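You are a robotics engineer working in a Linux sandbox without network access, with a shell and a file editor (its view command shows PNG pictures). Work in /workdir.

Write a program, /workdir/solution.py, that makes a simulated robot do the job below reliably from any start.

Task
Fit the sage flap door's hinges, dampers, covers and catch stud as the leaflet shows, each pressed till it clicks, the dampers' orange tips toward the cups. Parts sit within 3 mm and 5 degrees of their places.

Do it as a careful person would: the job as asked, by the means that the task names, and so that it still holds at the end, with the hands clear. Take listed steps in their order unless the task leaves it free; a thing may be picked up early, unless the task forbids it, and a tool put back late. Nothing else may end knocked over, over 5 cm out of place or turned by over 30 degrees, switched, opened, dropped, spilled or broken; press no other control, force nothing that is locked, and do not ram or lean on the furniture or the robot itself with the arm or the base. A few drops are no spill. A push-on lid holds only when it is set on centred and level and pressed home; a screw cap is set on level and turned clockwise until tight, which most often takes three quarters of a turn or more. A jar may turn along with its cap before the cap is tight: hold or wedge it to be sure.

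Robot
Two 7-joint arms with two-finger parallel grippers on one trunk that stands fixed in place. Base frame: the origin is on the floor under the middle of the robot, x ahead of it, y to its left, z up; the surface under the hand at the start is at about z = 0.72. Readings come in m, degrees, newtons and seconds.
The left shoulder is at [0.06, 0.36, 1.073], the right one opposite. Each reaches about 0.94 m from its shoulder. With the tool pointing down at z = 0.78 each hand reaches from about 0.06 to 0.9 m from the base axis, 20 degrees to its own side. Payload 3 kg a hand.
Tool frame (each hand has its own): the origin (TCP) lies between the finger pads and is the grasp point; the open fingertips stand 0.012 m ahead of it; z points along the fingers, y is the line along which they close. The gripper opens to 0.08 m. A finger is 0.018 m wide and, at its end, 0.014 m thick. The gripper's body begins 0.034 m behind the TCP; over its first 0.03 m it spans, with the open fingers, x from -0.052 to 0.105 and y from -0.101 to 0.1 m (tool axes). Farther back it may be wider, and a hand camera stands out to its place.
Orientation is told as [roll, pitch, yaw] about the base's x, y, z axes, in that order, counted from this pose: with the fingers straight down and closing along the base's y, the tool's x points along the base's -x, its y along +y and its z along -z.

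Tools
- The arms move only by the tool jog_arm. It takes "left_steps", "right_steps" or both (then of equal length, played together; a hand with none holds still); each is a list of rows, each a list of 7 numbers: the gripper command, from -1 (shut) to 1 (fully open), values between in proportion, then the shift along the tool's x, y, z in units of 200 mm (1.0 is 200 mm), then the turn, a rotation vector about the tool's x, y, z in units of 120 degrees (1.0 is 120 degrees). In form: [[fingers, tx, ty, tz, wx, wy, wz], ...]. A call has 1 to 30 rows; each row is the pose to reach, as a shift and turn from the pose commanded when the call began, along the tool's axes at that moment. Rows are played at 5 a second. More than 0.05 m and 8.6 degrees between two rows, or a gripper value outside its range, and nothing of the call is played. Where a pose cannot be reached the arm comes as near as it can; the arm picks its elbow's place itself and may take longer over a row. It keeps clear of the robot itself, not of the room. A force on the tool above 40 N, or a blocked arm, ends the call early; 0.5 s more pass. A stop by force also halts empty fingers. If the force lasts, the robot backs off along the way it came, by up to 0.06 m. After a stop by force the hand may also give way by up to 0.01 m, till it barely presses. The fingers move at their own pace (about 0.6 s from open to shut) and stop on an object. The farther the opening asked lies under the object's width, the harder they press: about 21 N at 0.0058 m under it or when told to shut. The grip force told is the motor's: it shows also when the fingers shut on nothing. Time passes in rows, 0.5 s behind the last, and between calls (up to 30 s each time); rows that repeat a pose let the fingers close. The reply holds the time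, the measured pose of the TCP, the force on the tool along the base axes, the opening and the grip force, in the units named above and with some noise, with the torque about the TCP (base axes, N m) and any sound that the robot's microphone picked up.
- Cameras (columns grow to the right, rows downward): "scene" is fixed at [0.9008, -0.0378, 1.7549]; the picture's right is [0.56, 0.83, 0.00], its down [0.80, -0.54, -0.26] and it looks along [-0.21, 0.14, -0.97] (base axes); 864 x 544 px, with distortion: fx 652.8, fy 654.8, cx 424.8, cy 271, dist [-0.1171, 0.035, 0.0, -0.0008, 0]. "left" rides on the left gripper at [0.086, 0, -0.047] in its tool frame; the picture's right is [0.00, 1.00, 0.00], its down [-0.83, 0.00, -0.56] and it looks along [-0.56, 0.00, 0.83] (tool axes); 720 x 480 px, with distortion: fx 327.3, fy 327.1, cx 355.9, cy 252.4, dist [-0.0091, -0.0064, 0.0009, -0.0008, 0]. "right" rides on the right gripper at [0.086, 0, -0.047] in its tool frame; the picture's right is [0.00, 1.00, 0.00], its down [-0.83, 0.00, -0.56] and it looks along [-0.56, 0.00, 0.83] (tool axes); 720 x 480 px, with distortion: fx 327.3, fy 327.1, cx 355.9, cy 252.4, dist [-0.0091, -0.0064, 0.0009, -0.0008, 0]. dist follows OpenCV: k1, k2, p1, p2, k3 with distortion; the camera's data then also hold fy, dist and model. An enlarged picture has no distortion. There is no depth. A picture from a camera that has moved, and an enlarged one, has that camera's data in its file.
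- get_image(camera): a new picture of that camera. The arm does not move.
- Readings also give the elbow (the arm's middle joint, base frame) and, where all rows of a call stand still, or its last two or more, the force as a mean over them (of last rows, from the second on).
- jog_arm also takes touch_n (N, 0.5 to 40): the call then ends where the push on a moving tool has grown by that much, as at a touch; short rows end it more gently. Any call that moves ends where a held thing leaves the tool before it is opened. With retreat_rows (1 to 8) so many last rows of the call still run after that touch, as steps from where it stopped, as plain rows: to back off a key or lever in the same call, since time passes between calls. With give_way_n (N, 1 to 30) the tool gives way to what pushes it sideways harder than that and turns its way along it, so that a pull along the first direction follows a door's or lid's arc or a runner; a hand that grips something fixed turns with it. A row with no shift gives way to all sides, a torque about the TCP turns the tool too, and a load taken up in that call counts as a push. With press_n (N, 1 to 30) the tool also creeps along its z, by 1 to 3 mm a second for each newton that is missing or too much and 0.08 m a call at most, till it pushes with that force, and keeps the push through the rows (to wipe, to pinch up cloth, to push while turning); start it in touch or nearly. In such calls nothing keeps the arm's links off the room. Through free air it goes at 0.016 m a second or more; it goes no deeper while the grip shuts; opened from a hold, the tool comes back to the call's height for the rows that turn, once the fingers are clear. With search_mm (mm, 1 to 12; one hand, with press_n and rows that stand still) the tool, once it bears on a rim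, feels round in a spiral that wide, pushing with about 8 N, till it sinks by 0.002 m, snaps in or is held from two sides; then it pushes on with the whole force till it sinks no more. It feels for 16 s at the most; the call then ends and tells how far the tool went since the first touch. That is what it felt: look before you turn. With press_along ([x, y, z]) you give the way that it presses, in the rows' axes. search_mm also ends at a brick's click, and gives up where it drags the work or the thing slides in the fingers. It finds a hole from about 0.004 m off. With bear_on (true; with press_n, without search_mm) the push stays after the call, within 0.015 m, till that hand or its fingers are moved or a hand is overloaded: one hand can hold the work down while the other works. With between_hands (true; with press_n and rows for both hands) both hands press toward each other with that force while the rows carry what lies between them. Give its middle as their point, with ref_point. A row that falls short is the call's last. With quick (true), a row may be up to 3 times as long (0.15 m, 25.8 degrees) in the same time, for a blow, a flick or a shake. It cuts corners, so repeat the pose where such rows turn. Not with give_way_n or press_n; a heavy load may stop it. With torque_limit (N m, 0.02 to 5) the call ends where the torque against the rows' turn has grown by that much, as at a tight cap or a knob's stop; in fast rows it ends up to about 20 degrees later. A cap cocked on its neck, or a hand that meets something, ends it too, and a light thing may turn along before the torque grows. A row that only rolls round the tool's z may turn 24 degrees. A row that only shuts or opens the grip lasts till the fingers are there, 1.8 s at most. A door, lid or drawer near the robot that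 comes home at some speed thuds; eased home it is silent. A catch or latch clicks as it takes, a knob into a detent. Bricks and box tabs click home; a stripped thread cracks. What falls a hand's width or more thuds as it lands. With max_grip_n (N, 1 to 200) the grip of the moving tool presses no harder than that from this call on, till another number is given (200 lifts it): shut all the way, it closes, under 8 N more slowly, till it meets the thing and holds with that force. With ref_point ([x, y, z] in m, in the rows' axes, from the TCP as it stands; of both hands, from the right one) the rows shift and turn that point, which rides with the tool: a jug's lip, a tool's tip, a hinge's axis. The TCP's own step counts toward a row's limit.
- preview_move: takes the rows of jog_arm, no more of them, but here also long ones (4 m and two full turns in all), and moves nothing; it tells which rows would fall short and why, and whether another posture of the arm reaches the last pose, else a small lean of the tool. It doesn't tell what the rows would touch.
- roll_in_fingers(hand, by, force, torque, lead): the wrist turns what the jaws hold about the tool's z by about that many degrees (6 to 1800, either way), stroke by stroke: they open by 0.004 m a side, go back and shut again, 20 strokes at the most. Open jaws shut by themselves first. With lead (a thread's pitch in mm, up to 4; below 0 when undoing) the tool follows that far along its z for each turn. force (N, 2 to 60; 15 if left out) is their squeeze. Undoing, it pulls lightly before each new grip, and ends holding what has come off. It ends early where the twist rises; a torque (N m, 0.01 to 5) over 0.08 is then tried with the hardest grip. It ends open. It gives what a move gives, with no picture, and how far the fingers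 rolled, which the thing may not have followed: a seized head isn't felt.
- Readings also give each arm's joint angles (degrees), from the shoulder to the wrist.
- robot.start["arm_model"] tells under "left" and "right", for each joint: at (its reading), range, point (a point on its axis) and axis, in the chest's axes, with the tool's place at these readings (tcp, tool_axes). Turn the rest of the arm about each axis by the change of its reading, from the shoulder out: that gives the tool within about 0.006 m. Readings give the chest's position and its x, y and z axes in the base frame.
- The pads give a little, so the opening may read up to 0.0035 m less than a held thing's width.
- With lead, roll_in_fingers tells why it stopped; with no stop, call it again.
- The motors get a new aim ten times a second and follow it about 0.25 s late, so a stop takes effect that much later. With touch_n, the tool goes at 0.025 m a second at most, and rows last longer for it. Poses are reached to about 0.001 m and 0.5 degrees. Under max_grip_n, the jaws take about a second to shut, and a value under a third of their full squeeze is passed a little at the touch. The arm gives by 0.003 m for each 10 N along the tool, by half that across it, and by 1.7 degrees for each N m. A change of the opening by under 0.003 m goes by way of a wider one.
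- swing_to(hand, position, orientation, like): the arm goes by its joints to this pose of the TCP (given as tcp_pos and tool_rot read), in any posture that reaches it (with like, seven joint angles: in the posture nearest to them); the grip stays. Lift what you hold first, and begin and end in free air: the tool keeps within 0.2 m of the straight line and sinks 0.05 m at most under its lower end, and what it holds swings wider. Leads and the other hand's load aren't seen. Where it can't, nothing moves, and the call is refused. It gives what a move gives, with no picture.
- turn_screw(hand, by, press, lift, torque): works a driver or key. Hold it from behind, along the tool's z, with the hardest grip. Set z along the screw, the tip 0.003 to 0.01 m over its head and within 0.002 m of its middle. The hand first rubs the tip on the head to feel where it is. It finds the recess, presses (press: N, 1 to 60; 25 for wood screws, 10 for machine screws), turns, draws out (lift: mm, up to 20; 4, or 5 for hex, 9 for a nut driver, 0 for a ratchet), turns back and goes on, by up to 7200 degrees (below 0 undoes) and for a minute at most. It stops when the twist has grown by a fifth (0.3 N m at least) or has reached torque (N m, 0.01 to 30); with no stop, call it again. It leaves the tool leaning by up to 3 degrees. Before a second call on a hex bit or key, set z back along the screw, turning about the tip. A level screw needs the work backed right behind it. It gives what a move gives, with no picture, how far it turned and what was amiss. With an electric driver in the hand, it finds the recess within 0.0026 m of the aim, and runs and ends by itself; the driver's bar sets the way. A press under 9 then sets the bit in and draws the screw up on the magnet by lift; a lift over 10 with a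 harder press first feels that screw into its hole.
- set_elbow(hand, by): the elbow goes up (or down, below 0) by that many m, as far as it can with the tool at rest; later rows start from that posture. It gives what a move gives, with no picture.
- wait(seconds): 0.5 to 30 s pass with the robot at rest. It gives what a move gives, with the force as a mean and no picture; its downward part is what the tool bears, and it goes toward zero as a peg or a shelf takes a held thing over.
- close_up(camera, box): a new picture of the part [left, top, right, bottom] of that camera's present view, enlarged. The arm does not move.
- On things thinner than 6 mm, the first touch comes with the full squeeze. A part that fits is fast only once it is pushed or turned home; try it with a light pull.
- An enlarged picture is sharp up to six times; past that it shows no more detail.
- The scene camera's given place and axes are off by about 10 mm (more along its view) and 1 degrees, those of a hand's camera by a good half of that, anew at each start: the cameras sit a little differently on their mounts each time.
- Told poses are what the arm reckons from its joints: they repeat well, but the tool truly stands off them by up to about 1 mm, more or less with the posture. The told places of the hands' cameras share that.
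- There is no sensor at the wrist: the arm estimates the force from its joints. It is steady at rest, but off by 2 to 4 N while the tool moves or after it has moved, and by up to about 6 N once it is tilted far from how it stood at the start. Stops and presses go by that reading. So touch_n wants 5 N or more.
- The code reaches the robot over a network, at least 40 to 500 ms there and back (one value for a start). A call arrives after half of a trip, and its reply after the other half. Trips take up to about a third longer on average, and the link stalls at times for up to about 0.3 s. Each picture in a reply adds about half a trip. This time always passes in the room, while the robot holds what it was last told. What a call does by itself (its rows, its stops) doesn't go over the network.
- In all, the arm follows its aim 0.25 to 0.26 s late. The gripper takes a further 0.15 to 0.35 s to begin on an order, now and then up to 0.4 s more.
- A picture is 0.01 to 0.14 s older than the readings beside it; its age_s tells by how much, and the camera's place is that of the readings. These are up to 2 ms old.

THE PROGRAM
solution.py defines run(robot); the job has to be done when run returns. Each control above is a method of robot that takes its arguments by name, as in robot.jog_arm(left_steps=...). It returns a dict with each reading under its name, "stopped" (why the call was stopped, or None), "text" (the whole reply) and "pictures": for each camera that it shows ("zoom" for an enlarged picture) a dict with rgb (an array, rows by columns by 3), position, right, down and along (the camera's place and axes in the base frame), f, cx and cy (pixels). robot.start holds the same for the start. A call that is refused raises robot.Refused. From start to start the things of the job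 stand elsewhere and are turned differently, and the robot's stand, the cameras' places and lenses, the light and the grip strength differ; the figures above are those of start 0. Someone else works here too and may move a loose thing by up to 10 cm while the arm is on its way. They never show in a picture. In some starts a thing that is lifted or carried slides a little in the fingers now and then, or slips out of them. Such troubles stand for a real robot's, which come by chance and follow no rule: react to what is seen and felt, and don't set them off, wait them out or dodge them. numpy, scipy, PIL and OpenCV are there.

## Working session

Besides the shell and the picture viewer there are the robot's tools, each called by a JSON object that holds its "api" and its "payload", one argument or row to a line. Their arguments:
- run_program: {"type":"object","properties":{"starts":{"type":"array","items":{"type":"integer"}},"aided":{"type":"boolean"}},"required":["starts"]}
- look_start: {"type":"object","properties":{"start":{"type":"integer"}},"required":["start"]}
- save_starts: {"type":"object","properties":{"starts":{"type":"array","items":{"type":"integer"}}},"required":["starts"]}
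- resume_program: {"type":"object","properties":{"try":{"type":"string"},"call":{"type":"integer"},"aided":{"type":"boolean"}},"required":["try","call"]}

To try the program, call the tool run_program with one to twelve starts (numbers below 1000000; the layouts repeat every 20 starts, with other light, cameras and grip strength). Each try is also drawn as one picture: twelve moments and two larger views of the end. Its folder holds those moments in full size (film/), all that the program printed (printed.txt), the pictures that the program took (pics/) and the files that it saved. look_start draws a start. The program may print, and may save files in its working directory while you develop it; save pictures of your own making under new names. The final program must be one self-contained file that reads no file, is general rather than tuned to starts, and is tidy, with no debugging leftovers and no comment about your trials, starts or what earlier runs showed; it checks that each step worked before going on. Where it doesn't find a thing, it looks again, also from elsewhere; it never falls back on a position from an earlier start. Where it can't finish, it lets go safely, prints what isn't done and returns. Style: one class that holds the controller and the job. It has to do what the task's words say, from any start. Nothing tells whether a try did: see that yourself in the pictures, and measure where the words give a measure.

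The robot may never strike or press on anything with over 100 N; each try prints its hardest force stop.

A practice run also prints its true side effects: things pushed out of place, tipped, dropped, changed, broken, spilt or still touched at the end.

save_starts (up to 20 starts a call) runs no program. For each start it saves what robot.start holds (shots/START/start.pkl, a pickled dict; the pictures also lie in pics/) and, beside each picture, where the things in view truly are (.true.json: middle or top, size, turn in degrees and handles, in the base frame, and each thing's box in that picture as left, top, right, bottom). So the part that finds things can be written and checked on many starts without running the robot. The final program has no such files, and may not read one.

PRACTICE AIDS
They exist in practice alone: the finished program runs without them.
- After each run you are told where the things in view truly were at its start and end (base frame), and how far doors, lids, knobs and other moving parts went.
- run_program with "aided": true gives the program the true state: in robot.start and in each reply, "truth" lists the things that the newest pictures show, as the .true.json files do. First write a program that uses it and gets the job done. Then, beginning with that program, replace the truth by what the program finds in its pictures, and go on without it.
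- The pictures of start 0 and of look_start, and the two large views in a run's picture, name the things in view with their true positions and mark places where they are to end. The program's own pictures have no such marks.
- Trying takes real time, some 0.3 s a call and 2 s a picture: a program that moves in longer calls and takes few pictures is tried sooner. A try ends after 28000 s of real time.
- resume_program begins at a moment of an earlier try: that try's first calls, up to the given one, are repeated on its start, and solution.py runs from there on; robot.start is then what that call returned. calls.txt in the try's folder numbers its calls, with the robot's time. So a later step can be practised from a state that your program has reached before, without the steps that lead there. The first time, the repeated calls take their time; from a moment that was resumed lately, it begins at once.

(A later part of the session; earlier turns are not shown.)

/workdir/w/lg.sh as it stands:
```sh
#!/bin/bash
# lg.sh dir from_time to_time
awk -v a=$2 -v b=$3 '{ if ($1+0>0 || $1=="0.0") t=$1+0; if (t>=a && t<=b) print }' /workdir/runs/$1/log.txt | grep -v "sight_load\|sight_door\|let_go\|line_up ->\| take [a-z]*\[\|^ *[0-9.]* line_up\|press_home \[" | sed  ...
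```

```bash
cd /workdir; w/lg.sh 047_start268 587 870 170 | head -90; ls runs/047_start268 | head -80
```

```text
 587.5 parked left [-24, -29, -36, 145, -19, 60, -2] [-0.045, 0.367, 1.3819]
 587.5 parked right [-24, -29, -36, 145, -19, 60, -2] [-0.0451, -0.367, 1.382]
 587.5 fit o043_site 0.64 [645.4 141.1 741.4 | -0.0 0.3 -48.2]
 587.5 seen stud[576.5 425.1 728.6 | -4.2 -2.5 0.2] 0.67
 587.5 admit stud[576.1 425.7 728.6 | -4.6 -2.6 0.2] 0.5000
 587.5 admit -> True
 587.5 seen cover[390.4 120.2 731.8 | -0.7 1.4 -128.2] 0.65
 587.5 admit cover[390.6 120.5 730.6 | -0.1 -1.5 52.1] 0.5000
 587.5 admit -> True
 587.5 seen cover[496.5 72.0 728.4 | 1.3 -0.4 -6.4] 0.64
 587.5 admit cover[498.5 74.1 728.5 | 0.2 0.0 -6.1] 0.5000
 587.5 admit -> True
 587.5 parts o044_survey 6s door [645.4 141.0 740.8 | 0.0 0.0 -48.2] clutter 6 loose 3
 587.5 fit o045_damper 0.68 [639.7 311.7 738.4 | -90.2 0.4 46.0]
 587.5 fit o046_damper 0.22 [373.7 246.1 741.0 | 50.6 -0.7 -47.3]
 587.5 fit o047_damper 0.27 [460.9 325.4 738.5 | -90.2 0.2 83.8]
 587.5 fit o048_damper 0.25 [589.1 105.6 738.5 | -90.4 -0.1 -96.5]
 587.5 fit o049_damper 0.27 [465.4 325.1 738.5 | -90.2 -0.1 142.7]
 587.5 seen damper[639.7 311.7 738.4 | -90.2 0.4 46.0] 0.68
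 587.5 study damper[639.7 311.7 738.4 | -90.2 0.4 46.0]
 624.3 fit o051_damper 0.55 [640.7 312.6 733.5 | -89.1 -0.7 45.9]
 624.3 fit o053_damper 0.55 [640.7 312.6 733.5 | -89.1 -0.7 45.9]
 624.3 study -> damper[640.7 312.6 733.5 | -89.1 -0.7 45.9]
 624.3 admit damper[640.7 312.6 733.5 | -89.1 -0.7 45.9] 0.5000
 624.3 admit -> True
 624.3 parts o054_survey 33s door [645.4 141.0 740.8 | 0.0 0.0 -48.2] clutter 6 loose 4
 624.3 drag damper[640.7 312.6 733.5 | -89.1 -0.7 45.9] .
 648.8 sight_part left damper[640.7 312.6 733.5 | -89.1 -0.7 45.9]
 648.8 fit o055_damper 0.72 [640.7 312.8 733.9 | -90.3 -0.3 45.0]
 648.8 fit o056_damper 0.72 [640.6 313.0 734.3 | -90.3 -0.2 44.8]
 659.2 play left 29 {'press_n': 4} left [ -0.3 0.2 -31.1] 0.2deg z 742.9 F [-1.2, 0.7, -1.8] w 0.0046
 660.6 find_again damper[610.7 327.8 733.9 | -90.3 -0.3 45.0]
 660.6 study damper[610.7 327.8 733.9 | -90.3 -0.3 45.0]
 668.8 fit o058_damper 0.52 [616.1 333.7 733.3 | -179.5 -0.4 54.2]
 668.8 fit o060_damper 0.52 [616.1 333.7 733.3 | -179.5 -0.4 54.2]
 668.8 study -> damper[616.1 333.7 733.3 | -179.5 -0.4 54.2]
 668.8 admit damper[616.1 333.7 733.3 | -179.5 -0.4 54.2] 0.5000
 668.8 admit -> True
 668.8 ## Setback: the damper can't be taken.
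 668.8 recover
 668.8 back_off left
 702.3 survey
 711.2 unwind left [-23, -29, -37, 145, -20, 60, -1]
 714.1 parked left [-24, -29, -36, 145, -20, 60, -2] [-0.0451, 0.3671, 1.382]
 714.1 parked right [-24, -29, -36, 145, -19, 60, -2] [-0.0451, -0.367, 1.382]
 714.1 fit o061_site 0.64 [645.4 141.1 741.4 | -0.0 0.3 -48.2]
 714.1 seen stud[576.5 425.0 728.5 | -4.1 -2.5 0.2] 0.68
 714.1 admit stud[576.1 425.7 728.6 | -4.6 -2.6 0.2] 0.5000
 714.1 admit -> True
 714.1 seen cover[496.5 72.0 728.4 | 1.2 -0.3 -6.5] 0.65
 714.1 admit cover[498.5 74.1 728.5 | 0.2 0.0 -6.1] 0.5000
 714.1 admit -> True
 714.1 seen cover[390.5 120.1 731.7 | 0.7 -1.4 51.8] 0.62
 714.1 admit cover[390.6 120.5 730.6 | -0.1 -1.5 52.1] 0.5000
 714.1 admit -> True
 714.1 seen damper[615.7 333.6 733.5 | -179.1 0.1 53.6] 0.56
 714.1 admit damper[616.1 333.7 733.3 | -179.5 -0.4 54.2] 0.5000
 714.1 admit -> True
 714.1 parts o062_survey 5s door [645.4 141.0 740.8 | 0.0 0.0 -48.2] clutter 6 loose 4
 714.1 ## Setback: the damper can't be taken.
 714.1 recover
 714.1 survey
 714.1 fit o063_site 0.64 [645.4 141.1 741.4 | -0.0 0.3 -48.2]
 714.1 seen stud[576.4 425.0 728.5 | -4.1 -2.5 0.2] 0.68
 714.1 admit stud[576.1 425.7 728.6 | -4.6 -2.6 0.2] 0.5000
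 714.1 admit -> True
 714.1 seen cover[496.5 72.0 728.4 | 1.2 -0.2 -6.5] 0.66
 714.1 admit cover[498.5 74.1 728.5 | 0.2 0.0 -6.1] 0.5000
 714.1 admit -> True
 714.1 seen cover[390.5 120.1 731.7 | -0.4 1.3 -128.2] 0.63
 714.1 admit cover[390.6 120.5 730.6 | -0.1 -1.5 52.1] 0.5000
 714.1 admit -> True
 714.1 seen damper[615.8 333.6 733.4 | -179.1 0.1 53.4] 0.55
 714.1 admit damper[616.1 333.7 733.3 | -179.5 -0.4 54.2] 0.5000
 714.1 admit -> True
 714.1 parts o064_survey 6s door [645.4 141.0 740.8 | 0.0 0.0 -48.2] clutter 6 loose 4
 714.1 ## Setback: the damper can't be taken.
 714.1 recover
 714.1 survey
 714.1 fit o065_site 0.64 [645.4 141.1 741.3 | -0.0 0.3 -48.2]
 714.1 seen stud[576.4 425.0 728.6 | -4.2 -2.5 0.2] 0.67
 714.1 admit stud[576.1 425.7 728.6 | -4.6 -2.6 0.2] 0.5000
 714.1 admit -> True
 714.1 seen cover[496.4 72.1 728.5 | 1.1 1.5 -6.8] 0.67
 714.1 admit cover[498.5 74.1 728.5 | 0.2 0.0 -6.1] 0.5000
 714.1 admit -> True
 714.1 seen cover[390.5 120.1 731.7 | 0.8 -1.3 51.7] 0.63
 714.1 admit cover[390.6 120.5 730.6 | -0.1 -1.5 52.1] 0.5000
 714.1 admit -> True
 714.1 seen damper[615.8 333.5 733.5 | -178.8 0.2 53.5] 0.55
calls.txt
film
film.png
log.txt
o001_site.jpg
o002_stud.jpg
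o002_stud.pkl
o003_stud.jpg
o003_stud.pkl
o004_cover.jpg
o004_cover.pkl
o005_cover.jpg
o005_cover.pkl
o006_cover.jpg
o006_cover.pkl
o007_cover.jpg
o007_cover.pkl
o008_damper.jpg
o008_damper.pkl
o009_damper.jpg
o009_damper.pkl
o010_survey.jpg
o010_survey.pkl
o011_damper.jpg
o011_damper.pkl
o012_damper.jpg
o012_damper.pkl
o013_damper.jpg
o013_damper.pkl
o014_damper.jpg
o014_damper.pkl
o015_damper.jpg
o015_damper.pkl
o016_damper.jpg
o016_damper.pkl
o017_damper.jpg
o017_damper.pkl
o018_survey.jpg
o018_survey.pkl
o019_damper.jpg
o019_damper.pkl
o020_damper.jpg
o020_damper.pkl
o021_damper.jpg
o021_damper.pkl
o022_survey.jpg
o022_survey.pkl
o023_damper.jpg
o023_damper.pkl
o024_damper.jpg
o024_damper.pkl
o025_survey.jpg
o025_survey.pkl
o026_damper.jpg
o026_damper.pkl
o027_damper.jpg
o027_damper.pkl
o028_damper.jpg
o028_damper.pkl
o029_damper.jpg
o029_damper.pkl
o030_damper.jpg
o030_damper.pkl
o031_damper.jpg
o031_damper.pkl
o032_damper.jpg
o032_damper.pkl
o033_damper.jpg
o033_damper.pkl
o034_damper.jpg
o034_damper.pkl
o035_damper.jpg
o035_damper.pkl
o036_site.jpg
o036_site.pkl
o037_site.jpg
o037_site.pkl
o038_damper.jpg
o038_damper.pkl
o039_damper.jpg
```

```bash
cd /workdir; cat src/f_job.py
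```

```text
# ---------------------------------------------------------------- the controller and the job

CAMERAS = ("scene", *HANDS)
BACK = pose(-0.06 * UP)


def require(condition, trouble):
    if not condition:
        raise RuntimeError(trouble)


class DoorFitter:
    """Drives the robot through the job. A step that goes wrong raises RuntimeError; the work then
    goes on from a new survey of the bench."""

    def __init__(self, robot):
        self.robot, self.readings = robot, robot.start
        self.troubles = (RuntimeError, ValueError, IndexError, cv2.error, robot.Refused)
        self.lenses, self.arms = robot.start["pictures"], robot.start["arm_model"]
        self.mounts = {name: inverse(self.carrier(name)) @ camera_of(self.lenses[name])
                       for name in CAMERAS}
        self.corrections = {name: np.eye(4) for name in CAMERAS}
        self.openings = {hand: 0.08 for hand in HANDS}
        self.clicks = 0  # the parts heard to snap in, less those heard to pop out
        self.load, self.aim = None, ("left", self.tool("left"))
        self.world = SimpleNamespace(door=None, rack=None, leaflet=None, bench=None, clutter=[],
                                     loose=[], earlier=[], done=[], slide=None, refuted=[],
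                                     failures=[], bumps=[])

    # ------------------------------------------------------------ moving

    def tool(self, hand):
        return pose(self.readings[f"{hand}_tcp_pos"], *self.readings[f"{hand}_tool_rot"]) @ DOWN

    def width(self, hand):
        return self.readings[f"{hand}_width"]

    def push(self, hand):
        """The upward force on a hand."""
        return self.readings.get(f"{hand}_mean force", self.readings[f"{hand}_contact_force"])[2]

    def heed(self, reply):
        """Counts the clicks that a reply tells of, and hands it on."""
        for line in reply["text"].splitlines():
            if line.startswith("heard"):
                self.clicks += line.count("snap") - line.count("pop")
        return reply

    def play(self, ways, **options):
        """One call that leads the hands through their poses; tells whether it ran to its end."""
        steps = {}
        for hand, way in ways.items():
            changes = [untwist(inverse(self.tool(hand)) @ tool) for tool in way]
            steps[f"{hand}_steps"] = [[float(value) for value in (
                self.openings[hand] / 0.04 - 1, *change[:3] / 0.2, *np.degrees(change[3:]) / 120)]
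                for change in changes]
        self.readings = self.heed(self.robot.jog_arm(**steps, **options))
        if self.load and self.width(self.load.hand) < self.load.grasp.width - 0.005:
            kind, self.load = self.load.part.kind, None
            raise RuntimeError(f"the {kind} slipped out of the fingers")
        return not self.readings["stopped"]

    def follow(self, hand, way):
        """Leads a hand along a way through free air; tells whether the arm could keep to it."""
        for leg in np.array_split(way + way[-1:], len(way) // 16 + 1):
            require(self.play({hand: leg}), f"a move was stopped: {self.readings['stopped']}")
            if not near(self.tool(hand), leg[-1], 0.008, 1.5):
                self.play({hand: straight(self.tool(hand), leg[-1], 0.02)[:16]})
            if not near(self.tool(hand), leg[-1], 0.008, 1.5):
                return False
        return True

    def move(self, hand, goal, step=0.02):
        require(self.follow(hand, straight(self.tool(hand), goal, step)), "a move fell short")

    def unwind(self, hand, joints):
        """Leads an arm by its joints, high in the air, into a posture, clear of its limits."""
        start, chest = self.readings[f"{hand}_joint angles"], pose(self.readings["chest position"])
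        count = int(np.abs(np.subtract(joints, start)).max() / 30) + 2
        level = max(0.95, self.tool(hand)[2, 3])
        for angles in np.linspace(start, joints, count)[1:]:
            goal = raised(chest @ tool_at(self.arms[hand], angles), level)
            self.readings = self.heed(self.robot.swing_to(
                hand=hand, position=goal[:3, 3].tolist(),
                orientation=angles_of(goal @ DOWN).tolist(), like=angles.tolist()))

    def rise(self, hand, by):
        self.move(hand, shifted(self.tool(hand), by * UP), 0.012)

    def feel_down(self, hand, goal, force):
        """Comes down till it touches; gives the height that is left."""
        self.play({hand: straight(self.tool(hand), goal, 0.004)[:30]}, touch_n=force)
        return self.tool(hand)[2, 3] - goal[2, 3]

    def set_fingers(self, hand, opening):
        self.openings[hand] = opening
        self.play({hand: [self.tool(hand)] * 3})

    def route(self, hand, goal):
        """The ways up, across and down that lead to the goal over all that is known."""
        start, points = self.tool(hand), hand_points(self.width(hand))
        level = min(0.95, max(start[2, 3], goal[2, 3]))
        if self.world.bench is not None:
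            if self.load and self.load.hand == hand:
                points = np.vstack([points, corners(self.load.shape, self.load.held)])
            heights = present_relief(self.world).wide
            level = max([level] + [tool[2, 3] + 0.012 - headroom(heights, apply(tool, points))
                                   for tool in swing(hand, start, goal, 0.008)])
        ends = [raised(start, level), raised(goal, level)]
        up = [straight(start, ends[0], 0.02)] if level > start[2, 3] + 0.003 else []
        down = [straight(ends[1], goal, 0.02)] if level > goal[2, 3] + MM else []
        return up + [swing(hand, *ends, 0.04)] + down

    def travel(self, hand, goal):
        """Goes to the goal; an arm that meets a limit sets out anew from an easy posture."""
        def arrives():
            return all(self.follow(hand, way) for way in self.route(hand, goal))

        self.aim = hand, goal
        if not arrives():
            self.follow(hand, straight(self.tool(hand), raised(self.tool(hand), 0.95), 0.02))
            self.unwind(hand, READY_JOINTS)
            require(arrives(), f"the {hand} arm can't get there")

    def park(self, *hands):
        """Takes hands aside, out of each other's way and out of the scene camera's view."""
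        for hand in hands:
            aside = tool_pose((0.25, 0.72 * SIDE[hand], 1.05), 45 * SIDE[hand])
            if not near(self.tool(hand), aside, 0.03, 5):
                self.travel(hand, aside)
                with contextlib.suppress(self.robot.Refused):
                    self.unwind(hand, PARKED_JOINTS)

    def hover(self, hand, tool, height):
        """Brings one empty hand over a tool pose, with its fingers out of its camera's way."""
        self.park(OTHER[hand])
        self.openings[hand] = 0.06
        with contextlib.suppress(self.robot.Refused):
            self.readings = self.heed(self.robot.set_elbow(hand=hand, by=0.2))
        self.travel(hand, shifted(tool, height * UP))

    def stand_back(self, camera):
        """Gives a camera a free view of the bench from high above."""
        if camera in HANDS:
            self.hover(camera, tool_pose((0.5, 0.15 * SIDE[camera], 1.2), 180, 25), 0)
        else:
            self.park(*HANDS)

    # ------------------------------------------------------------ looking

    def carrier(self, camera):
        return self.tool(camera) if camera in HANDS else np.eye(4)

    def view_of(self, camera, picture):
        cover = [(finger_shape(self.width(camera)), self.tool(camera))] if camera in HANDS else []
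        at = self.carrier(camera) @ self.mounts[camera] @ self.corrections[camera]
        return new_view(picture["rgb"], picture["f"], (picture["cx"], picture["cy"]), at, cover)

    def zoom(self, camera, box):
        reply = self.heed(self.robot.close_up(camera=camera, box=[int(value) for value in box]))
        return self.view_of(camera, reply["pictures"]["zoom"])

    def look(self, camera, points=None, margin=0.0):
        """An enlarged view of these points and a margin (m) round them, else the whole view."""
        whole = self.view_of(camera, self.lenses[camera])
        part = whole if points is None else crop(whole, points, margin)
        corner = np.rint(whole.centre - part.centre)
        return self.zoom(camera, [*corner, *(corner + part.size)])

    def plans(self, camera):
        """A coarse and a fine plan view of the bench round the door, joined from enlarged views."""
        self.stand_back(camera)
        height, width = self.lenses[camera]["rgb"].shape[:2]
        tile = [width / 3, (0.72 if camera in HANDS else 1) * height / 3]
        views = [self.zoom(camera, np.multiply([i, k, i + 1, k + 1], tile * 2))
                 for i in range(3) for k in range(3)]
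        middle = np.r_[self.world.door[:2, 3], BENCH_Z]
        return [plan_view(views, middle, 0.56, grain) for grain in (1.4 * MM, 0.7 * MM)]

    def calibrate_hand(self, hand, door):
        """Finds how a hand's camera sits, from views of the door; gives the door's pose."""
        out = (door[:3, 3] - SHOULDERS[hand])[:2]
        spot = [*(SHOULDERS[hand][:2] + unit(out) * min(norm(out), 0.68)), DOOR_Z]
        bearing, views, seen = np.degrees(np.arctan2(out[1], out[0])), [], []
        for turn, lean in ((85, 0), (0, -12), (-90, 10), (-175, 12)):
            self.hover(hand, tool_pose(spot, bearing + SIDE[hand] * turn, lean), 0.15)
            view = self.look(hand)
            mark, at = find_door_near(view, door)
            if mark > 0.5:
                views.append(view)
                seen.append(at)
        require(len(views) >= 3, f"the {hand} hand's camera doesn't find the door")
        self.corrections[hand], door = calibrated(views, seen, door, DOOR)
        require(sum(agreement(view, DOOR, door, MM) > 0.35 for view in views) >= 3,
                f"the {hand} hand's views of the door don't agree")
        return door

    def calibrate(self):
        """Finds the door and, with its help, how each camera sits."""
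        self.corrections = {name: np.eye(4) for name in CAMERAS}
        for camera in CAMERAS:
            self.stand_back(camera)
            view = self.look(camera)
            door = find_door(view, [])
            if door is not None:
                break
        require(door is not None, "the door isn't found")
        door = laid_flat(view, door)
        left = self.calibrate_hand("left", door)
        self.stand_back("scene")
        view = self.look("scene", corners(DOOR, left), 0.07)
        seen = find_door(view, [])
        right = self.calibrate_hand("right", door)
        require(near(left, right, 0.008, 2), "the door has moved")
        self.world.door = between(left, right, 0.5)
        if seen is not None:
            self.corrections["scene"] = (inverse(view.pose) @ self.world.door @ inverse(seen)
                                         @ view.pose)

    def survey(self):
        """Finds the door and all that lies round it. What one look doesn't show is sought more
        thoroughly, and then with the other cameras; at last the best of the doubted will do."""
        world, door, doubted = self.world, None, []
        world.earlier, world.loose, world.clutter, world.slide = world.loose, [], [], None
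        for number, camera in enumerate(("scene", *CAMERAS)):
            coarse, fine = self.plans(camera)
            if door is None:
                door = find_door(fine, world.done)
                if door is None:
                    continue
                world.door = laid_flat(fine, door)
            tint = door_tint(fine, world.door)
            find_fixtures(coarse, colours(coarse, tint), world)
            for part in sightings(fine, colours(fine, tint), world, thorough=number > 0):
                unmoved = [other for other in world.earlier
                           if not other.approached and apart(part, other) < 0.005]
                found = unmoved[0] if unmoved else self.study(part)
                if not self.admit(found, 0.5):
                    world.refuted.append(part)
                    doubted.append(found)
            if len(world.loose) == len(open_sites(world)):
                break
        require(door is not None, "the door isn't found")
        for part in sorted(doubted, key=lambda part: -part.mark + 0.04 * sum(
                norm((tool - part.at)[:2, 3]) < 0.03 for _, tool in world.failures)):
            self.admit(part, 0.38)

    def study(self, part):
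        """Looks from two sides at what seems to be a part; gives it as it is seen, with a mark."""
        found = SimpleNamespace(kind=part.kind, at=part.at, mark=0, approached=False,
                                set_aside=False)
        move, views = viewing_move(self.world, part), []
        if move.cost < np.inf:
            for tool in move.tools:
                self.hover(move.hand, tool, 0)
                views.append(self.look(move.hand, corners(SHAPES[part.kind], part.at), 0.035))
            found.mark, found.at = find_closely(views, self.world, part)
        return found

    def admit(self, part, least):
        """Adds a part to the world if its mark is good enough and it isn't there yet."""
        world = self.world
        if (part.mark < least or not lacks(world, part.kind)
                or any(apart(part, other) < 0.01 for other in world.loose)):
            return False
        world.loose.append(part)
        world.clutter = [rim for rim in world.clutter
                         if depth_in(rim, middle_of(part.kind, part.at)) < -0.01]
        return True

    def find_again(self, part):
        """Finds a part that has just been tipped or pushed."""
        self.world.loose = [other for other in self.world.loose if other is not part]
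        if not self.admit(self.study(part), 0.5):
            self.survey()

    def sight_door(self, view, spot):
        """Measures the door round a spot, given in its frame, in a close view."""
        mark, at = locate(view, merged(door_with(inverse(spot), self.world.done)),
                          [self.world.door @ spot], disc(0.009, 1.5 * MM),
                          firmness((3, 3, 0.7), (0.4, 0.4, 0.7)))
        require(mark > 0.35, "the door isn't where it was")
        self.world.door = at @ inverse(spot)

    def sight_part(self, hand, part):
        """Measures a loose part under a hand."""
        world, shape = self.world, SHAPES[part.kind]
        view = self.look(hand, corners(shape, part.at), 0.02)
        view.cover += surroundings(world, part)
        mark, at = locate(view, shape, [turned(part.at, turn) for turn in (0, -6, 6)],
                          disc(0.012, 1.5 * MM), firmness((3, 3, 1.5), (2, 2, 4)))
        require(mark > min(0.42, 0.8 * part.mark), f"the {part.kind} isn't where it was seen")
        part.at = unspun(part.kind, at)

    def sight_load(self, more=np.zeros((0, 3))):
        """Measures how the held part sits in the fingers, in a view that shows more points too."""
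        load, tool = self.load, self.tool(self.load.hand)
< truncated lines 300-329 >
...---------------------------------- handling parts

    def approach(self, part, plan):
        """Brings a hand over a part and measures it. Gives the move that plan makes of the costs
        of taking it, or None if the closer look rules that out."""
        move, part.approached = plan(taking_now(self.world, part)), True
        require(move.cost < np.inf, f"there is no way to move the {part.kind}")
        for _ in range(4):
            hand = move.hand
            self.hover(hand, part.at @ move.grasp.tool, 0.05)
            self.sight_part(hand, part)
            taking = taking_now(self.world, part)
            taking[move.index] -= 0.6
            move = plan(taking)
            if move.cost == np.inf:
                return None
            over = shifted(part.at @ move.grasp.tool, 0.05 * UP)
            if move.hand == hand and near(self.tool(hand), over, 0.025, 25):
                return move
        raise RuntimeError(f"no grasp of the {part.kind} holds up")

    def grip(self, part, move, at):
        """Shuts the fingers on a part that is at that pose."""
        self.set_fingers(move.hand, 0)
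        require(-0.0035 < self.width(move.hand) - move.grasp.width < 0.002,
                f"the {part.kind} isn't gripped")
        grasp, self.world.bumps = settled(move.grasp), []
        held = inverse(self.tool(move.hand) @ inverse(move.grasp.tool) @ grasp.tool) @ at
        self.load = SimpleNamespace(hand=move.hand, part=part, shape=SHAPES[part.kind],
                                    grasp=grasp, held=held)

    def take(self, part, move):
        """Comes down round a part, grips it and lifts it."""
        hand, tool = move.hand, part.at @ move.grasp.tool
        self.openings[hand] = move.grasp.opening
        self.move(hand, shifted(tool, 0.035 * way_up(tool)))
        if self.feel_down(hand, tool, 8) > 0.003:
            self.world.bumps.append(self.tool(hand))
            raise RuntimeError(f"the fingers met something at the {part.kind}")
        self.grip(part, move, part.at)
        self.world.loose = [other for other in self.world.loose if other is not part]
        self.rise(hand, 0.025)

    def let_go(self):
        load, self.load = self.load, None
        self.set_fingers(load.hand, load.grasp.opening)
        tool = self.tool(load.hand)
        self.move(load.hand, shifted(tool, 0.04 * way_up(tool)), 0.012)

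    def hand_room(self, tool):
        """How far the loaded hand could sink from that pose before it touches anything."""
        return headroom(present_relief(self.world).narrow,
                        apply(tool, hand_points(self.load.grasp.width + 0.006)))

    def put_down(self, at):
        """Sets the held part down at that pose."""
        load = self.load
        self.travel(load.hand, shifted(at @ load.grasp.tool, 0.03 * UP))
        with contextlib.suppress(RuntimeError):
            self.sight_load()
        tool = at @ inverse(load.held)
        tool = shifted(tool, max(0, -self.hand_room(tool)) * UP)
        self.move(load.hand, shifted(tool, 0.015 * UP))
        self.feel_down(load.hand, shifted(tool, -0.002 * UP), 6)
        load.part.at, load.part.set_aside = at, True
        self.world.loose.append(load.part)
        self.let_go()

    def hand_over(self):
        """Passes a part that is held from below to the other hand, which takes it from above.
        Gives that hand's move to a free spot."""
        load = self.load
        move = spare_move(self.world, load.part, taking_over(load.part.kind, load.hand, load.grasp),
                          [upright(load.part.kind)])
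        require(move.cost < np.inf, f"there is no free spot for the {load.part.kind}")
        at = meeting_pose(move.hand, self.world.bench) @ inverse(move.grasp.tool)
        self.travel(load.hand, at @ inverse(load.held))
        with contextlib.suppress(RuntimeError):
            self.sight_load()
        at = self.tool(load.hand) @ load.held
        self.openings[move.hand] = move.grasp.opening
        self.travel(move.hand, at @ move.grasp.tool @ BACK)
        self.move(move.hand, at @ move.grasp.tool, 0.008)
        self.grip(load.part, move, at)
        load.part.at = move.target
        self.back_off(load.hand)
        self.park(load.hand)
        return move

    def back_off(self, hand):
        """Opens a hand a little and draws it back along its fingers."""
        self.set_fingers(hand, min(0.08, self.width(hand) + 0.01))
        self.move(hand, self.tool(hand) @ BACK, 0.012)

    def set_aside(self, part):
        """Moves a part to a free spot on the door, and rights it as far as one move can."""
        def plan(taking):
            lift = lifting_move(self.world, part, taking)
            if lift.cost < np.inf:
                return lift
            return spare_move(self.world, part, taking, next_rests(part))

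        move = self.approach(part, plan)
        if move:
            self.take(part, move)
            if from_below(move.grasp):
                move = self.hand_over()
            self.put_down(move.target)
            if tilt_of(move.target) > 25:
                self.find_again(part)

    def drag(self, part, move):
        """Drags a part that the fingers can't get round to where there is room for them."""
        part.approached = True
        self.hover(move.hand, part.at @ move.hold.tool, 0.05)
        self.sight_part(move.hand, part)
        self.openings[move.hand] = move.hold.opening
        for height in (0.015, 0.003):
            self.move(move.hand, shifted(part.at @ move.hold.tool, height * UP), 0.006)
        tool, step = self.tool(move.hand), max(0.002, norm(move.shift) / 24)
        way = [tool] * 5 + straight(tool, shifted(tool, move.shift), step)
        self.play({move.hand: way}, press_n=4, press_along=(-tool[2, :3]).tolist())
        self.rise(move.hand, 0.03)
        part.at = shifted(part.at, move.shift / 2)
        self.find_again(part)

    def line_up(self, seat):
        """Brings the held part right over its seat (door's frame); gives the tool's pose for when
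        it is home."""
        world, load = self.world, self.load
        home = world.door @ seat @ inverse(load.held)
        for height in (0.035, 0.022, 0.022, 0.022):
            self.travel(load.hand, shifted(home, height * UP))
            self.sight_door(self.sight_load(apply(world.door @ seat, disc(0.032, 0.008))), seat)
            expected, home = home, world.door @ seat @ inverse(load.held)
            require(self.hand_room(home) > -1.5 * MM,
                    f"the {load.part.kind} has shifted too far in the fingers")
            if height < 0.03 and near(expected, home, 2 * MM, 4):
                break
        self.move(load.hand, shifted(home, 0.016 * UP))
        return home

    def press_home(self, hand, home):
        """Presses down till it clicks; tells whether it did, or at least got down to that pose.
        A held part that is caught on a rim feels round for its way in."""
        clicks, rest = self.clicks, self.push(hand)
        self.feel_down(hand, shifted(home, -0.002 * UP), 7)
        for force in (10, 15):
            if self.clicks <= clicks:
                tool = self.tool(hand)
                caught = self.load and force > 10 and tool[2, 3] > home[2, 3] + 0.005
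                self.play({hand: [tool] * 6}, press_n=force, press_along=(-tool[2, :3]).tolist(),
                          **(dict(search_mm=3) if caught else {}))
        ease = np.clip((self.push(hand) - rest - 2) * 0.5 * MM, 0, 0.012)
        self.play({hand: [shifted(self.tool(hand), ease * UP)]})
        return self.clicks > clicks or self.tool(hand)[2, 3] < home[2, 3] + 0.002

    def press_on(self, hand, site):
        """Presses with the shut fingers on the part that sits at a site right under them."""
        world, tool = self.world, self.tool(hand)
        heights = relief_of(world, door_with(world.door, world.done + [site])).narrow
        self.set_fingers(hand, 0.002)
        self.press_home(hand, shifted(tool, -headroom(heights, apply(tool, hand_points(0))) * UP))
        self.openings[hand] = 0.03
        self.move(hand, tool, 0.008)

    def fit_part(self, part, site):
        """Takes a part and presses it into its site."""
        world = self.world
        move = self.approach(part, lambda taking: fitting_move(
            present_relief(world, part), part.kind, taking, part.at, world.door @ site.seat))
        if not move:
            return
        self.take(part, move)
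        seat, clicks = inverse(world.door) @ move.target, self.clicks
        for _ in range(3):
            if self.press_home(move.hand, self.line_up(seat)):
                break
            self.rise(move.hand, 0.025)
        else:
            raise RuntimeError(f"{site.name} doesn't go in")
        self.let_go()
        if self.clicks <= clicks:
            self.press_on(move.hand, site)
        require(self.clicks > clicks, f"{site.name} doesn't click")
        world.done.append(site)
        require(self.confirm(move.hand, site), f"{site.name} isn't in its place")

    def slide_door(self):
        """Slides the door with both hands, as planned."""
        world, slide = self.world, self.world.slide
        self.park(*HANDS)
        for hand, hold in slide.holds.items():
            self.openings[hand] = 0.06
            self.travel(hand, shifted(world.door @ hold.tool, 0.06 * UP))
            spot = pose([*hold.tool[:2, 3], 0])
            self.sight_door(self.look(hand, apply(world.door @ spot, disc(0.06, 0.02))), spot)
            tool = world.door @ hold.tool
            self.openings[hand] = hold.opening
            self.move(hand, shifted(tool, 0.025 * UP))
            require(self.feel_down(hand, tool, 8) < 0.003, "the fingers met something at the door")
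            self.set_fingers(hand, hold.closed)
        way = door_way(world.door, slide.goal)[1:31] @ inverse(world.door)
        self.play({hand: way @ self.tool(hand) for hand in HANDS})
        for hand, hold in slide.holds.items():
            self.set_fingers(hand, hold.opening)
        for hand in HANDS:
            self.rise(hand, 0.05)
        world.door = slide.goal
        self.survey()

    def inspect(self):
        """Seeks what was heard to come loose: presses the fitted parts again, the latest first,
        and opens the sites of those that are out of place."""
        world = self.world
        for site in world.done[::-1]:
            if self.clicks < len(world.done):
                tools, costs = site_reach(world.door, site)
                hand, grasp = np.unravel_index(costs.argmin(), costs.shape)
                self.hover(HANDS[hand], tools[grasp], 0.045)
                if self.confirm(HANDS[hand], site):
                    self.press_on(HANDS[hand], site)
        self.clicks = len(world.done)
        self.survey()

    # ------------------------------------------------------------ the job

    def advance(self):
        """Does the next thing that the job needs."""
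        world = self.world
        if not world.slide and site_strain(world.door, open_sites(world)) == np.inf:
            world.slide = door_move(world)
            require(world.slide, "the door can't be brought within reach")
        movable = [part for part in world.loose if taking_now(world, part).min() < np.inf]
        for part in movable:
            if not part.set_aside and in_the_way(world, part):
                return self.set_aside(part)
        if world.slide:
            return self.slide_door()
        kind = open_sites(world)[0].kind
        options = [(fitting_move(present_relief(world, part), kind, taking_now(world, part),
                                 part.at, world.door @ site.seat).cost, part, site)
                   for part in world.loose if part.kind == kind for site in open_sites(world, kind)]
        require(options, f"no {kind} is found")
        cost, part, site = min(options, key=lambda option: option[0])
        if cost < np.inf:
            return self.fit_part(part, site)
        for other in sorted(movable, key=lambda other: other is not part):
            if taking_now(world, part, other).min() < np.inf:
                require(not other.set_aside, f"the {kind} can't be brought to its place")
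                return self.set_aside(other)
        move = dragging_move(world, part)
        if move.cost < np.inf:
            return self.drag(part, move)
        world.slide = None if on_door(world, part) else door_move(world, part)
        if not world.slide:
            world.bumps = []
            raise RuntimeError(f"the {kind} can't be taken")
        return None

    def recover(self):
        """Gets the empty hands clear and puts back what is held."""
        self.world.failures.append(self.aim)
        for hand in HANDS:
            with contextlib.suppress(*self.troubles):
                if self.tool(hand)[2, 3] < 1.03 and not (self.load and self.load.hand == hand):
                    self.back_off(hand)
        for attempt in range(3):
            with contextlib.suppress(*self.troubles):
                if self.load:
                    hand, at = self.load.hand, self.load.part.at
                    self.park(*[OTHER[hand], hand][:1 + attempt])
                    self.put_down(at if attempt < 2 else self.near_spot())

    def near_spot(self):
        """A pose for the held part on the door, as near to its arm as there is room."""
        world, load = self.world, self.load
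        lying = resting(load.shape, *angles_of(DOWN @ load.held)[:2], 0)
        spots = [world.door @ spot for _, spot in spare_spots(world, load.part, lying, ())]
        return min(spots, key=lambda spot: strain(load.hand, spot @ inverse(load.held)))

    def work(self):
        """Does the job step by step, and tells at the end what isn't done."""
        surveyed, setbacks = False, []
        for _ in range(70):
            try:
                require(not self.load, "the held part isn't put down yet")
                if self.world.door is None:
                    self.calibrate()
                elif not surveyed:
                    self.survey()
                    surveyed = True
                elif self.clicks < len(self.world.done):
                    self.inspect()
                elif open_sites(self.world):
                    self.advance()
                else:
                    break
            except self.troubles as trouble:
                print(f"Setback: {trouble}.")
                self.recover()
                surveyed = False
                setbacks.append((len(self.world.done), str(trouble)))
                if setbacks.count(setbacks[-1]) > 6:
                    break
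        with contextlib.suppress(*self.troubles):
            self.park(*HANDS)
        left = ", ".join(site.name for site in open_sites(self.world))
        print(f"Not done: {left}." if left else "All parts are fitted.")


def run(robot):
    DoorFitter(robot).work()
```

```bash
cd /workdir; cat src/e_plan.py
```

```text
# ---------------------------------------------------------------- planning
# A world holds the poses of door, rack and leaflet, the rims of the bench and of the clutter on
# it, the loose parts, the sites that are done, the door's planned slide, the sightings that a close
# look refuted, the tool poses at which something failed and those at which the fingers bumped.

CELL, MAP_CORNER, MAP_SIZE = 1.5 * MM, np.array([0.0, -0.9]), (900, 1200)


def fixtures(world):
    return [(shape, at) for shape, at in ((RACK, world.rack), (LEAFLET, world.leaflet))
            if at is not None]


def door_with(door, sites):
    return [(DOOR, door)] + [(SHAPES[site.kind], door @ site.seat) for site in sites]


def loose_things(parts, *but):
    return [(SHAPES[part.kind], part.at) for part in parts if id(part) not in map(id, but)]


def surroundings(world, part):
    """All that may hide some of a loose part."""
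    others = [other for other in world.loose if apart(part, other) > 0.01]
    return fixtures(world) + door_with(world.door, world.done) + loose_things(others)


def open_sites(world, kind=None):
    return [site for site in SITES if kind in (None, site.kind)
            and not any(site is done for done in world.done)]


def on_door(world, part):
    x, y, z = apply(inverse(world.door), corners(SHAPES[part.kind], part.at).mean(0))
    return abs(x) < 0.18 and abs(y) < 0.09 and z > 0


def relief_of(world, things):
    """Maps of the height of the fixtures and these things, with wide and narrow margins."""
    heights = np.full(MAP_SIZE, BENCH_Z, np.float32)
    for rim in world.clutter:
        cv2.fillConvexPoly(heights, np.int32((rim - MAP_CORNER) / CELL)[:, ::-1].copy(),
                           BENCH_Z + min(0.09, 2.5 * rectangle(rim)[2]))
    for shape, at in fixtures(world) + things:
        for piece, (normals, offsets) in zip(shape.corners, shape.solids):
            points, normals = apply(at, piece), normals @ at[:3, :3].T
            cells = np.clip(np.int32(np.rint((points[:, :2] - MAP_CORNER) / CELL)), 0,
                            np.subtract(MAP_SIZE, 1))
            low, high = cells.min(0), cells.max(0) + 1
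            mask = cv2.fillConvexPoly(np.zeros(high - low, np.uint8),
                                      cv2.convexHull((cells - low)[:, ::-1].copy()), 1)
            rows, columns = np.nonzero(mask) + low[:, None]
            places = np.c_[rows, columns] * CELL + MAP_CORNER
            top = np.full(len(places), points[:, 2].max())
            for normal, offset in zip(normals, offsets + normals @ at[:3, 3]):
                if normal[2] > 0.5:
                    top = np.minimum(top, (offset - places @ normal[:2]) / normal[2])
            heights[rows, columns] = np.maximum(heights[rows, columns], top)
    wide, narrow = (cv2.dilate(heights, cv2.getStructuringElement(cv2.MORPH_ELLIPSE, (size, size)))
                    for size in (9, 3))
    return SimpleNamespace(wide=wide, narrow=narrow, failures=world.failures, bumps=world.bumps)


def present_relief(world, *but):
    return relief_of(world, door_with(world.door, world.done) + loose_things(world.loose, *but))


def altitudes(heights, points):
    cells = np.int32((points[..., :2] - MAP_CORNER) / CELL + 0.5)
    return points[..., 2] - heights.take(cells[..., 0] * MAP_SIZE[1] + cells[..., 1], mode="clip")


def headroom(heights, points):
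    """How far each set of points could sink before one of them touches."""
    return altitudes(heights, points).min(-1)


def hold_costs(relief, holds, at):
    """For each hand and each hold on a thing at that pose, the cost of coming down to it:
    infinite where it is out of reach or something is hit."""
    tools = at @ np.array([hold.tool for hold in holds])
    lean = np.degrees(np.arccos(np.clip(-tools[:, 2, 2], -1, 1)))
    costs = np.array([strain(hand, tools) for hand in HANDS]) + np.maximum(lean - 20, 0) / 10
    costs[:, lean > 43] = np.inf
    viable = np.flatnonzero(costs.min(0) < np.inf)
    if len(viable):
        points = apply(at, np.array([holds[index].points for index in viable]))
        wide, narrow = (headroom(heights, points) > MM for heights in (relief.wide, relief.narrow))
        costs[:, viable] += np.where(narrow, 1.2 * ~wide, np.inf)
    for hand, tool in relief.failures:
        close = norm(tools[:, :2, 3] - tool[:2, 3], axis=1) < 0.02
        alike = (tools[:, :3, :3] * tool[:3, :3]).sum((1, 2))
        costs[HANDS.index(hand)] += close * ((alike > 2.5) + 2 * (alike > 2.985))
    return costs


def taking_costs(relief, kind, at):
    """For each hand and each grasp, the cost of taking a part; it is high under an overhang."""
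    roofed = headroom(relief.wide, rim_points(corners(SHAPES[kind], at), DOOR_Z + 0.015)) < 0
    costs = hold_costs(relief, GRASPS[kind], at) + 5 * roofed + [g.cost for g in GRASPS[kind]]
    for bump in relief.bumps:
        tools = at @ np.array([grasp.tool for grasp in GRASPS[kind]])
        off, alike = (tools - bump)[:, :3, 3], np.abs(tools[:, :3, 1] @ bump[:3, 1]) > 0.96
        beyond = (norm(np.cross(off, way_up(bump)), axis=1) < 0.008) & (off[:, 2] < 0)
        costs[:, alike & beyond] = np.inf
    return costs


def taking_now(world, part, *but):
    return taking_costs(present_relief(world, part, *but), part.kind, part.at)


def only(costs, kind, test):
    """The costs of those grasps alone that pass the test."""
    return np.where([test(grasp) for grasp in GRASPS[kind]], costs, np.inf)


def viewing_move(world, part):
    """The hand and its two poses, about a quarter turn apart, that show a part best."""
    points = corners(SHAPES[part.kind], part.at)
    place = pose([*middle_of(part.kind, part.at)[:2], BENCH_Z + 0.017])
    tools = place @ np.array([hold.tool for hold in VIEWPOINTS])
    costs = hold_costs(present_relief(world), VIEWPOINTS, place) + [h.cost for h in VIEWPOINTS]
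    for shape, at in boards_of(world):
        costs += [4 * hides(shape, apply(inverse(at), points), apply(tool, HAND_EYE)).mean()
                  for tool in inverse(at) @ tools]
    tools, costs = tools.reshape(24, 9, 4, 4), costs.reshape(2, 24, 9)
    pairs = [SimpleNamespace(cost=own[k].min() + own[k - steps].min() + abs(steps - 6) / 3,
                             hand=hand, tools=[tools[i, own[i].argmin()] for i in (k, k - steps)])
             for hand, own in zip(HANDS, costs) for k in range(24) for steps in range(3, 9)]
    return min(pairs, key=lambda move: move.cost)


def best_move(relief, kind, taking, at, targets):
    """The cheapest way to bring a part to one of the targets, given the costs of taking it."""
    usable = np.flatnonzero(taking.min(0) < np.inf)
    if not len(usable):
        return SimpleNamespace(cost=np.inf)
    grasps = [GRASPS[kind][index] for index in usable]
    costs = np.array([taking[:, usable] + hold_costs(relief, [*map(settled, grasps)], target)
                      + gap(at, target)[1] / 500 for target in targets])
    target, hand, grasp = np.unravel_index(costs.argmin(), costs.shape)
    return SimpleNamespace(cost=costs.min(), hand=HANDS[hand], grasp=grasps[grasp],
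                           target=targets[target], index=(hand, usable[grasp]))


def fitting_move(relief, kind, taking, at, seat):
    return best_move(relief, kind, only(taking, kind, lambda grasp: grasp.fits), at,
                     [seat @ pose(yaw=turn) for turn in SAME[kind]])


def from_below(grasp):
    return grasp.tool[2, 2] > 0.99


def lifting_move(world, part, taking):
    """The cheapest way to take a part that lies on its back."""
    return best_move(present_relief(world, part), part.kind, only(taking, part.kind, from_below),
                     part.at, [part.at])


def taking_over(kind, giver, held):
    """The costs of taking a part from above, crosswise to the fingers of the hand that holds it
    and so that this hand's camera will be toward the trunk."""
    costs = np.array([[np.inf if hand == giver else grasp.cost for grasp in GRASPS[kind]]
                      for hand in HANDS])
    return only(costs, kind, lambda grasp: grasp.tool[2, 2] < -0.99
                and SIDE[giver] * grasp.tool[:3, 1] @ held.tool[:3, 0] < -0.99)


def dragging_move(world, part):
    """The cheapest way to drag a part by its top to where it can be taken."""
    relief, boards = present_relief(world, part), boards_of(world)
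    points, place = apply(part.at, SHAPES[part.kind].samples[:, :3]), middle_of(part.kind, part.at)
    crest = points[points[:, 2] > points[:, 2].max() - 0.003]
    top = np.r_[crest.mean(0)[:2], crest[:, 2].max() + 0.012]
    back, depth = inverse(part.at), min(0.035, depth_in(world.bench, place))
    holds = [new_hold(back @ tool_pose(top + aside + abs(lean) / 9 * MM * UP, yaw, lean), 0.004,
                      150 * norm(aside) + abs(lean) / 15)
             for aside in disc(0.012, 0.006) for yaw in range(0, 360, 30)
             for lean in (0, 12, -12, 25, -25, 38)]
    best, first = SimpleNamespace(cost=np.inf), hold_costs(relief, holds, part.at)
    for shift in np.vstack([disc(0.032, 0.008), disc(0.09, 0.03)]):
        way = [shifted(part.at, share * shift) for share in (0.35, 0.7, 1)]
        hemmed = (altitudes(relief.narrow, np.linspace(points, points + shift, 7)) < -0.005).sum(1)
        if (hemmed.max() == hemmed[0] and hemmed[-1] == 0
                and np.ptp(board_under(boards, np.array([place, place + 1.3 * shift]))) == 0
                and depth_in(world.bench, place + shift) > depth):
            costs = 30 * norm(shift) + sum(taking_costs(relief, part.kind, at).min()
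                                           for at in way[1:])
            if costs < best.cost:
                costs += (np.max([first] + [hold_costs(relief, holds, at) for at in way], axis=0)
                          + [hold.cost for hold in holds])
                hand, hold = np.unravel_index(costs.argmin(), costs.shape)
                move = SimpleNamespace(cost=costs.min(), hand=HANDS[hand], hold=holds[hold],
                                       shift=shift)
                best = min(best, move, key=lambda entry: entry.cost)
    return best


def upright(kind):
    return resting(SHAPES[kind], *RESTS[kind][0], 0)


def next_rests(part):
    """The ways to set a part down next, the better first: upright where the wrist can turn it that
    far, else tipped so that it falls upright or onto its back, from which the other hand can take
    it over; failing that, as it is."""
    shape, tilt = SHAPES[part.kind], tilt_of(part.at)

    def tipped(degrees):
        axis = unit(np.cross(UP, part.at[:3, 2]))
        at = twist(np.r_[0, 0, 0, axis * np.radians(degrees)]) @ part.at
        return resting(shape, *angles_of(at)[:2], MM)

    if tilt < 25:
        return [upright(part.kind)]
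    if tilt < (35 if part.kind == "stud" else 60):
        return [upright(part.kind), tipped(0)]
    return [tipped(min(55, 180 - tilt) if part.kind == "stud" or tilt > 110 else -55), tipped(0)]


def spare_spots(world, part, lying, keep_clear):
    """Costs and poses, in the door's frame, of the free spots on the door, the cheapest first."""
    shape, back = SHAPES[part.kind], inverse(world.door)
    things = ([(other, back @ at) for other, at in loose_things(world.loose, part)]
              + door_with(np.eye(4), SITES)[1:])
    taken = KDTree(np.vstack([rim_points(corners(*thing)) for thing in things]))
    top = corners(shape, lying)[:, 2].max() + 4 * MM
    hands = KDTree([point[:2] for point in keep_clear if point[2] < top] + [(1, 1)])
    steady = tilt_of(lying) < 25
    limits = np.array([0.172, 0.082]) - (0 if steady else 0.015)
    spots = []
    for yaw in range(0, 360, 45):
        rim = rim_points(corners(shape, turned(lying, yaw)))
        for shift in itertools.product(np.linspace(-0.15, 0.15, 21), np.linspace(-0.06, 0.06, 9)):
            points = rim + shift
            if (np.abs(points) < limits).all() and hands.query(points)[0].min() > 0.015:
                spot, room = shifted(turned(lying, yaw), [*shift, 0]), taken.query(points)[0].min()
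                if room > 0.022:
                    spots.append((4 * gap(world.door @ spot, part.at)[0] + 40 * max(0, 0.04 - room)
                                  + steady * min(yaw, 360 - yaw) / 400, spot))
    return sorted(spots, key=lambda entry: entry[0])


def spare_move(world, part, taking, rests):
    """The cheapest move of a part to a free spot on the door, from which it can be fitted later."""
    slide, kind = world.slide, part.kind
    door = slide.goal if slide else world.door
    keep_clear = np.vstack([hold.points for hold in slide.holds.values()]) if slide else ()
    relief, later = present_relief(world, part), relief_of(world, door_with(door, world.done))
    best, tried = SimpleNamespace(cost=np.inf), 0
    for lying in rests:
        for cost, spot in spare_spots(world, part, lying, keep_clear):
            move = best_move(relief, kind, taking, part.at, [world.door @ spot])
            move.cost += cost + 10 * near(world.door @ spot, part.at, 0.03, 20)
            if move.cost < best.cost and tilt_of(lying) < 25:
                again = taking_costs(later, kind, door @ spot)
                then = [fitting_move(later, kind, again, door @ spot, door @ site.seat).cost
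                        for site in open_sites(world, kind)]
                move.cost += min(then) / 2 + np.minimum(then, 10).mean() / 2
            best = min(best, move, key=lambda entry: entry.cost)
            tried += best.cost < np.inf
            if tried > 150:
                break
        if tried:
            break
    return best


def site_reach(doors, site):
    """The tool's poses for fitting a site and each hand's costs for them, for poses of the door."""
    grasps = [grasp for grasp in GRASPS[site.kind] if grasp.fits and grasp.cost <= 0.5]
    tools = [doors @ (site.seat @ grasp.tool) for grasp in grasps]
    return tools, np.array([[grasp.cost + strain(hand, tool) for grasp, tool in zip(grasps, tools)]
                            for hand in HANDS])


def site_strain(doors, sites):
    """The cost of reaching the hardest of the sites, for each pose of the door."""
    return np.max([site_reach(doors, site)[1].min((0, 1)) for site in sites], axis=0)


def door_room(doors, points):
    """How far the nearest of the points lies outside the door's rim, for each pose of the door."""
    room = np.inf
    for some in np.array_split(points, len(points) // 20 + 1):
        local = (some - doors[..., None, :2, 3]) @ doors[..., :2, :2]
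        room = np.minimum(room, (np.abs(local) - (0.18, 0.09)).max(-1).min(-1))
    return room


def rim_points(points, *height):
    """Points along the rim of these as seen from above; in space if a height is given."""
    rim = [np.r_[corner, height] for corner in cv2.convexHull(np.float32(points[:, :2]))[:, 0]]
    return np.vstack([np.linspace(a, b, int(norm(b - a) / 0.01) + 2)
                      for a, b in zip(rim, np.roll(rim, -1, 0))])


def door_way(start, goal):
    farthest = norm(corners(DOOR, goal) - corners(DOOR, start), axis=1).max()
    shares = np.linspace(0, 1, int(farthest / 0.012) + 3)
    return np.array([between(start, goal, share) for share in shares])


def door_holds(world, way, things):
    """The cheapest pair of holds, one for each hand, that can slide the door along the way, past
    these things."""
    holds, pairs = PINCHES + FORKS, []
    costs = np.max([hold_costs(relief_of(world, door_with(door, world.done)[1:] + things),
                               holds, door) for door in way[[0, len(way) // 2, -1]]], axis=0)
    for (i, left), (k, right) in itertools.product(enumerate(holds), repeat=2):
        cost = costs[0, i] + costs[1, k] + left.cost + right.cost
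        span = way[0, :3, :3] @ (left.tool - right.tool)[:3, 3]
        if (cost < np.inf and span[1] > 0
                and norm(span) > (0.38 if left.closed == right.closed else 0.28)):
            pairs.append((cost, dict(left=left, right=right)))
    return min(pairs, key=lambda pair: pair[0])[1] if pairs else None


def door_move(world, *hemmed):
    """The cheapest slide of the door that brings all open sites within reach and makes room for
    taking these parts, or None."""
    turns = [turned(world.door, turn) for turn in range(-28, 29, 4)]
    shifts = list(itertools.product(np.arange(-0.16, 0.161, 0.008), repeat=2))
    doors, things = np.repeat(turns, len(shifts), axis=0), loose_things(hemmed)
    doors[:, :2, 3] += np.tile(shifts, (len(turns), 1))
    fixed = np.vstack([rim_points(rim) for rim in
                       [corners(*thing) for thing in fixtures(world) + things] + world.clutter])
    margin = min(0.008, door_room(world.door, fixed) - MM)
    doors = doors[door_room(doors, fixed) > 0.008]
    costs = site_strain(pose((0.006, 0, 0)) @ doors, open_sites(world))
    doors, costs = doors[costs < 1.7], costs[costs < 1.7]
    rim = corners(DOOR, np.eye(4))[4:8]
    costs += 10 * norm((doors - world.door) @ np.c_[rim, [1] * 4].T, axis=1).mean(1)
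    for part in world.loose:
        if not on_door(world, part):
            close = door_room(doors, corners(SHAPES[part.kind], part.at)[:, :2]) < 0.025
            costs += close * (0.4 if part.kind in ("damper", "cover") else 0.8)

    def frees(part, door):
        relief = relief_of(world, door_with(door, world.done))
        return taking_costs(relief, part.kind, part.at).min() < np.inf

    for goal in doors[np.argsort(costs)[::11 if hemmed else 1][:600]]:
        borne = [depth_in(world.bench, point)
                 for point in apply(goal, [(0, 0, 0), STUD_HOLE * MM, *np.multiply(CUPS, MM)])]
        way = door_way(world.door, goal)
        if (borne[0] > 0.07 and min(borne) > 0.025 and door_room(way, fixed).min() > margin
                and all(frees(part, door) for part in hemmed for door in way[-2:])):
            holds = door_holds(world, way, things)
            if holds:
                return SimpleNamespace(goal=goal, way=way, holds=holds)
    return None


def in_the_way(world, part):
    """Whether a loose part hinders the door's slide or another part, or would be hard to take
    when its turn comes."""
    slide, at = world.slide, part.at
    door = slide.goal if slide else world.door
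    if slide:
        alone = relief_of(world, loose_things([part])).wide
        alone[alone == relief_of(world, []).wide] = 0
        riding = on_door(world, part)
        if any(headroom(alone, apply(stage, hold.points)) < MM
               for hold in slide.holds.values() for stage in slide.way[:1 if riding else None]):
            return True
        if riding:
            at = door @ inverse(world.door) @ at
        else:
            room = door_room(slide.way, rim_points(corners(SHAPES[part.kind], at)))
            if room.min() < min(0.008, room[0] - MM):
                return True
    last = max(index for index, site in enumerate(SITES) if site.kind == part.kind)
    bare, later = (taking_costs(relief_of(world, door_with(door, sites)), part.kind, at).min()
                   for sites in (world.done, SITES[:last + 1]))
    seats = KDTree(np.vstack([rim_points(corners(*thing))
                              for thing in door_with(door, open_sites(world))[1:]]))
    room = seats.query(rim_points(corners(SHAPES[part.kind], at)))[0].min()
    return (on_door(world, part) and room < 0.012) or later == np.inf or later > bare + 2.5
```

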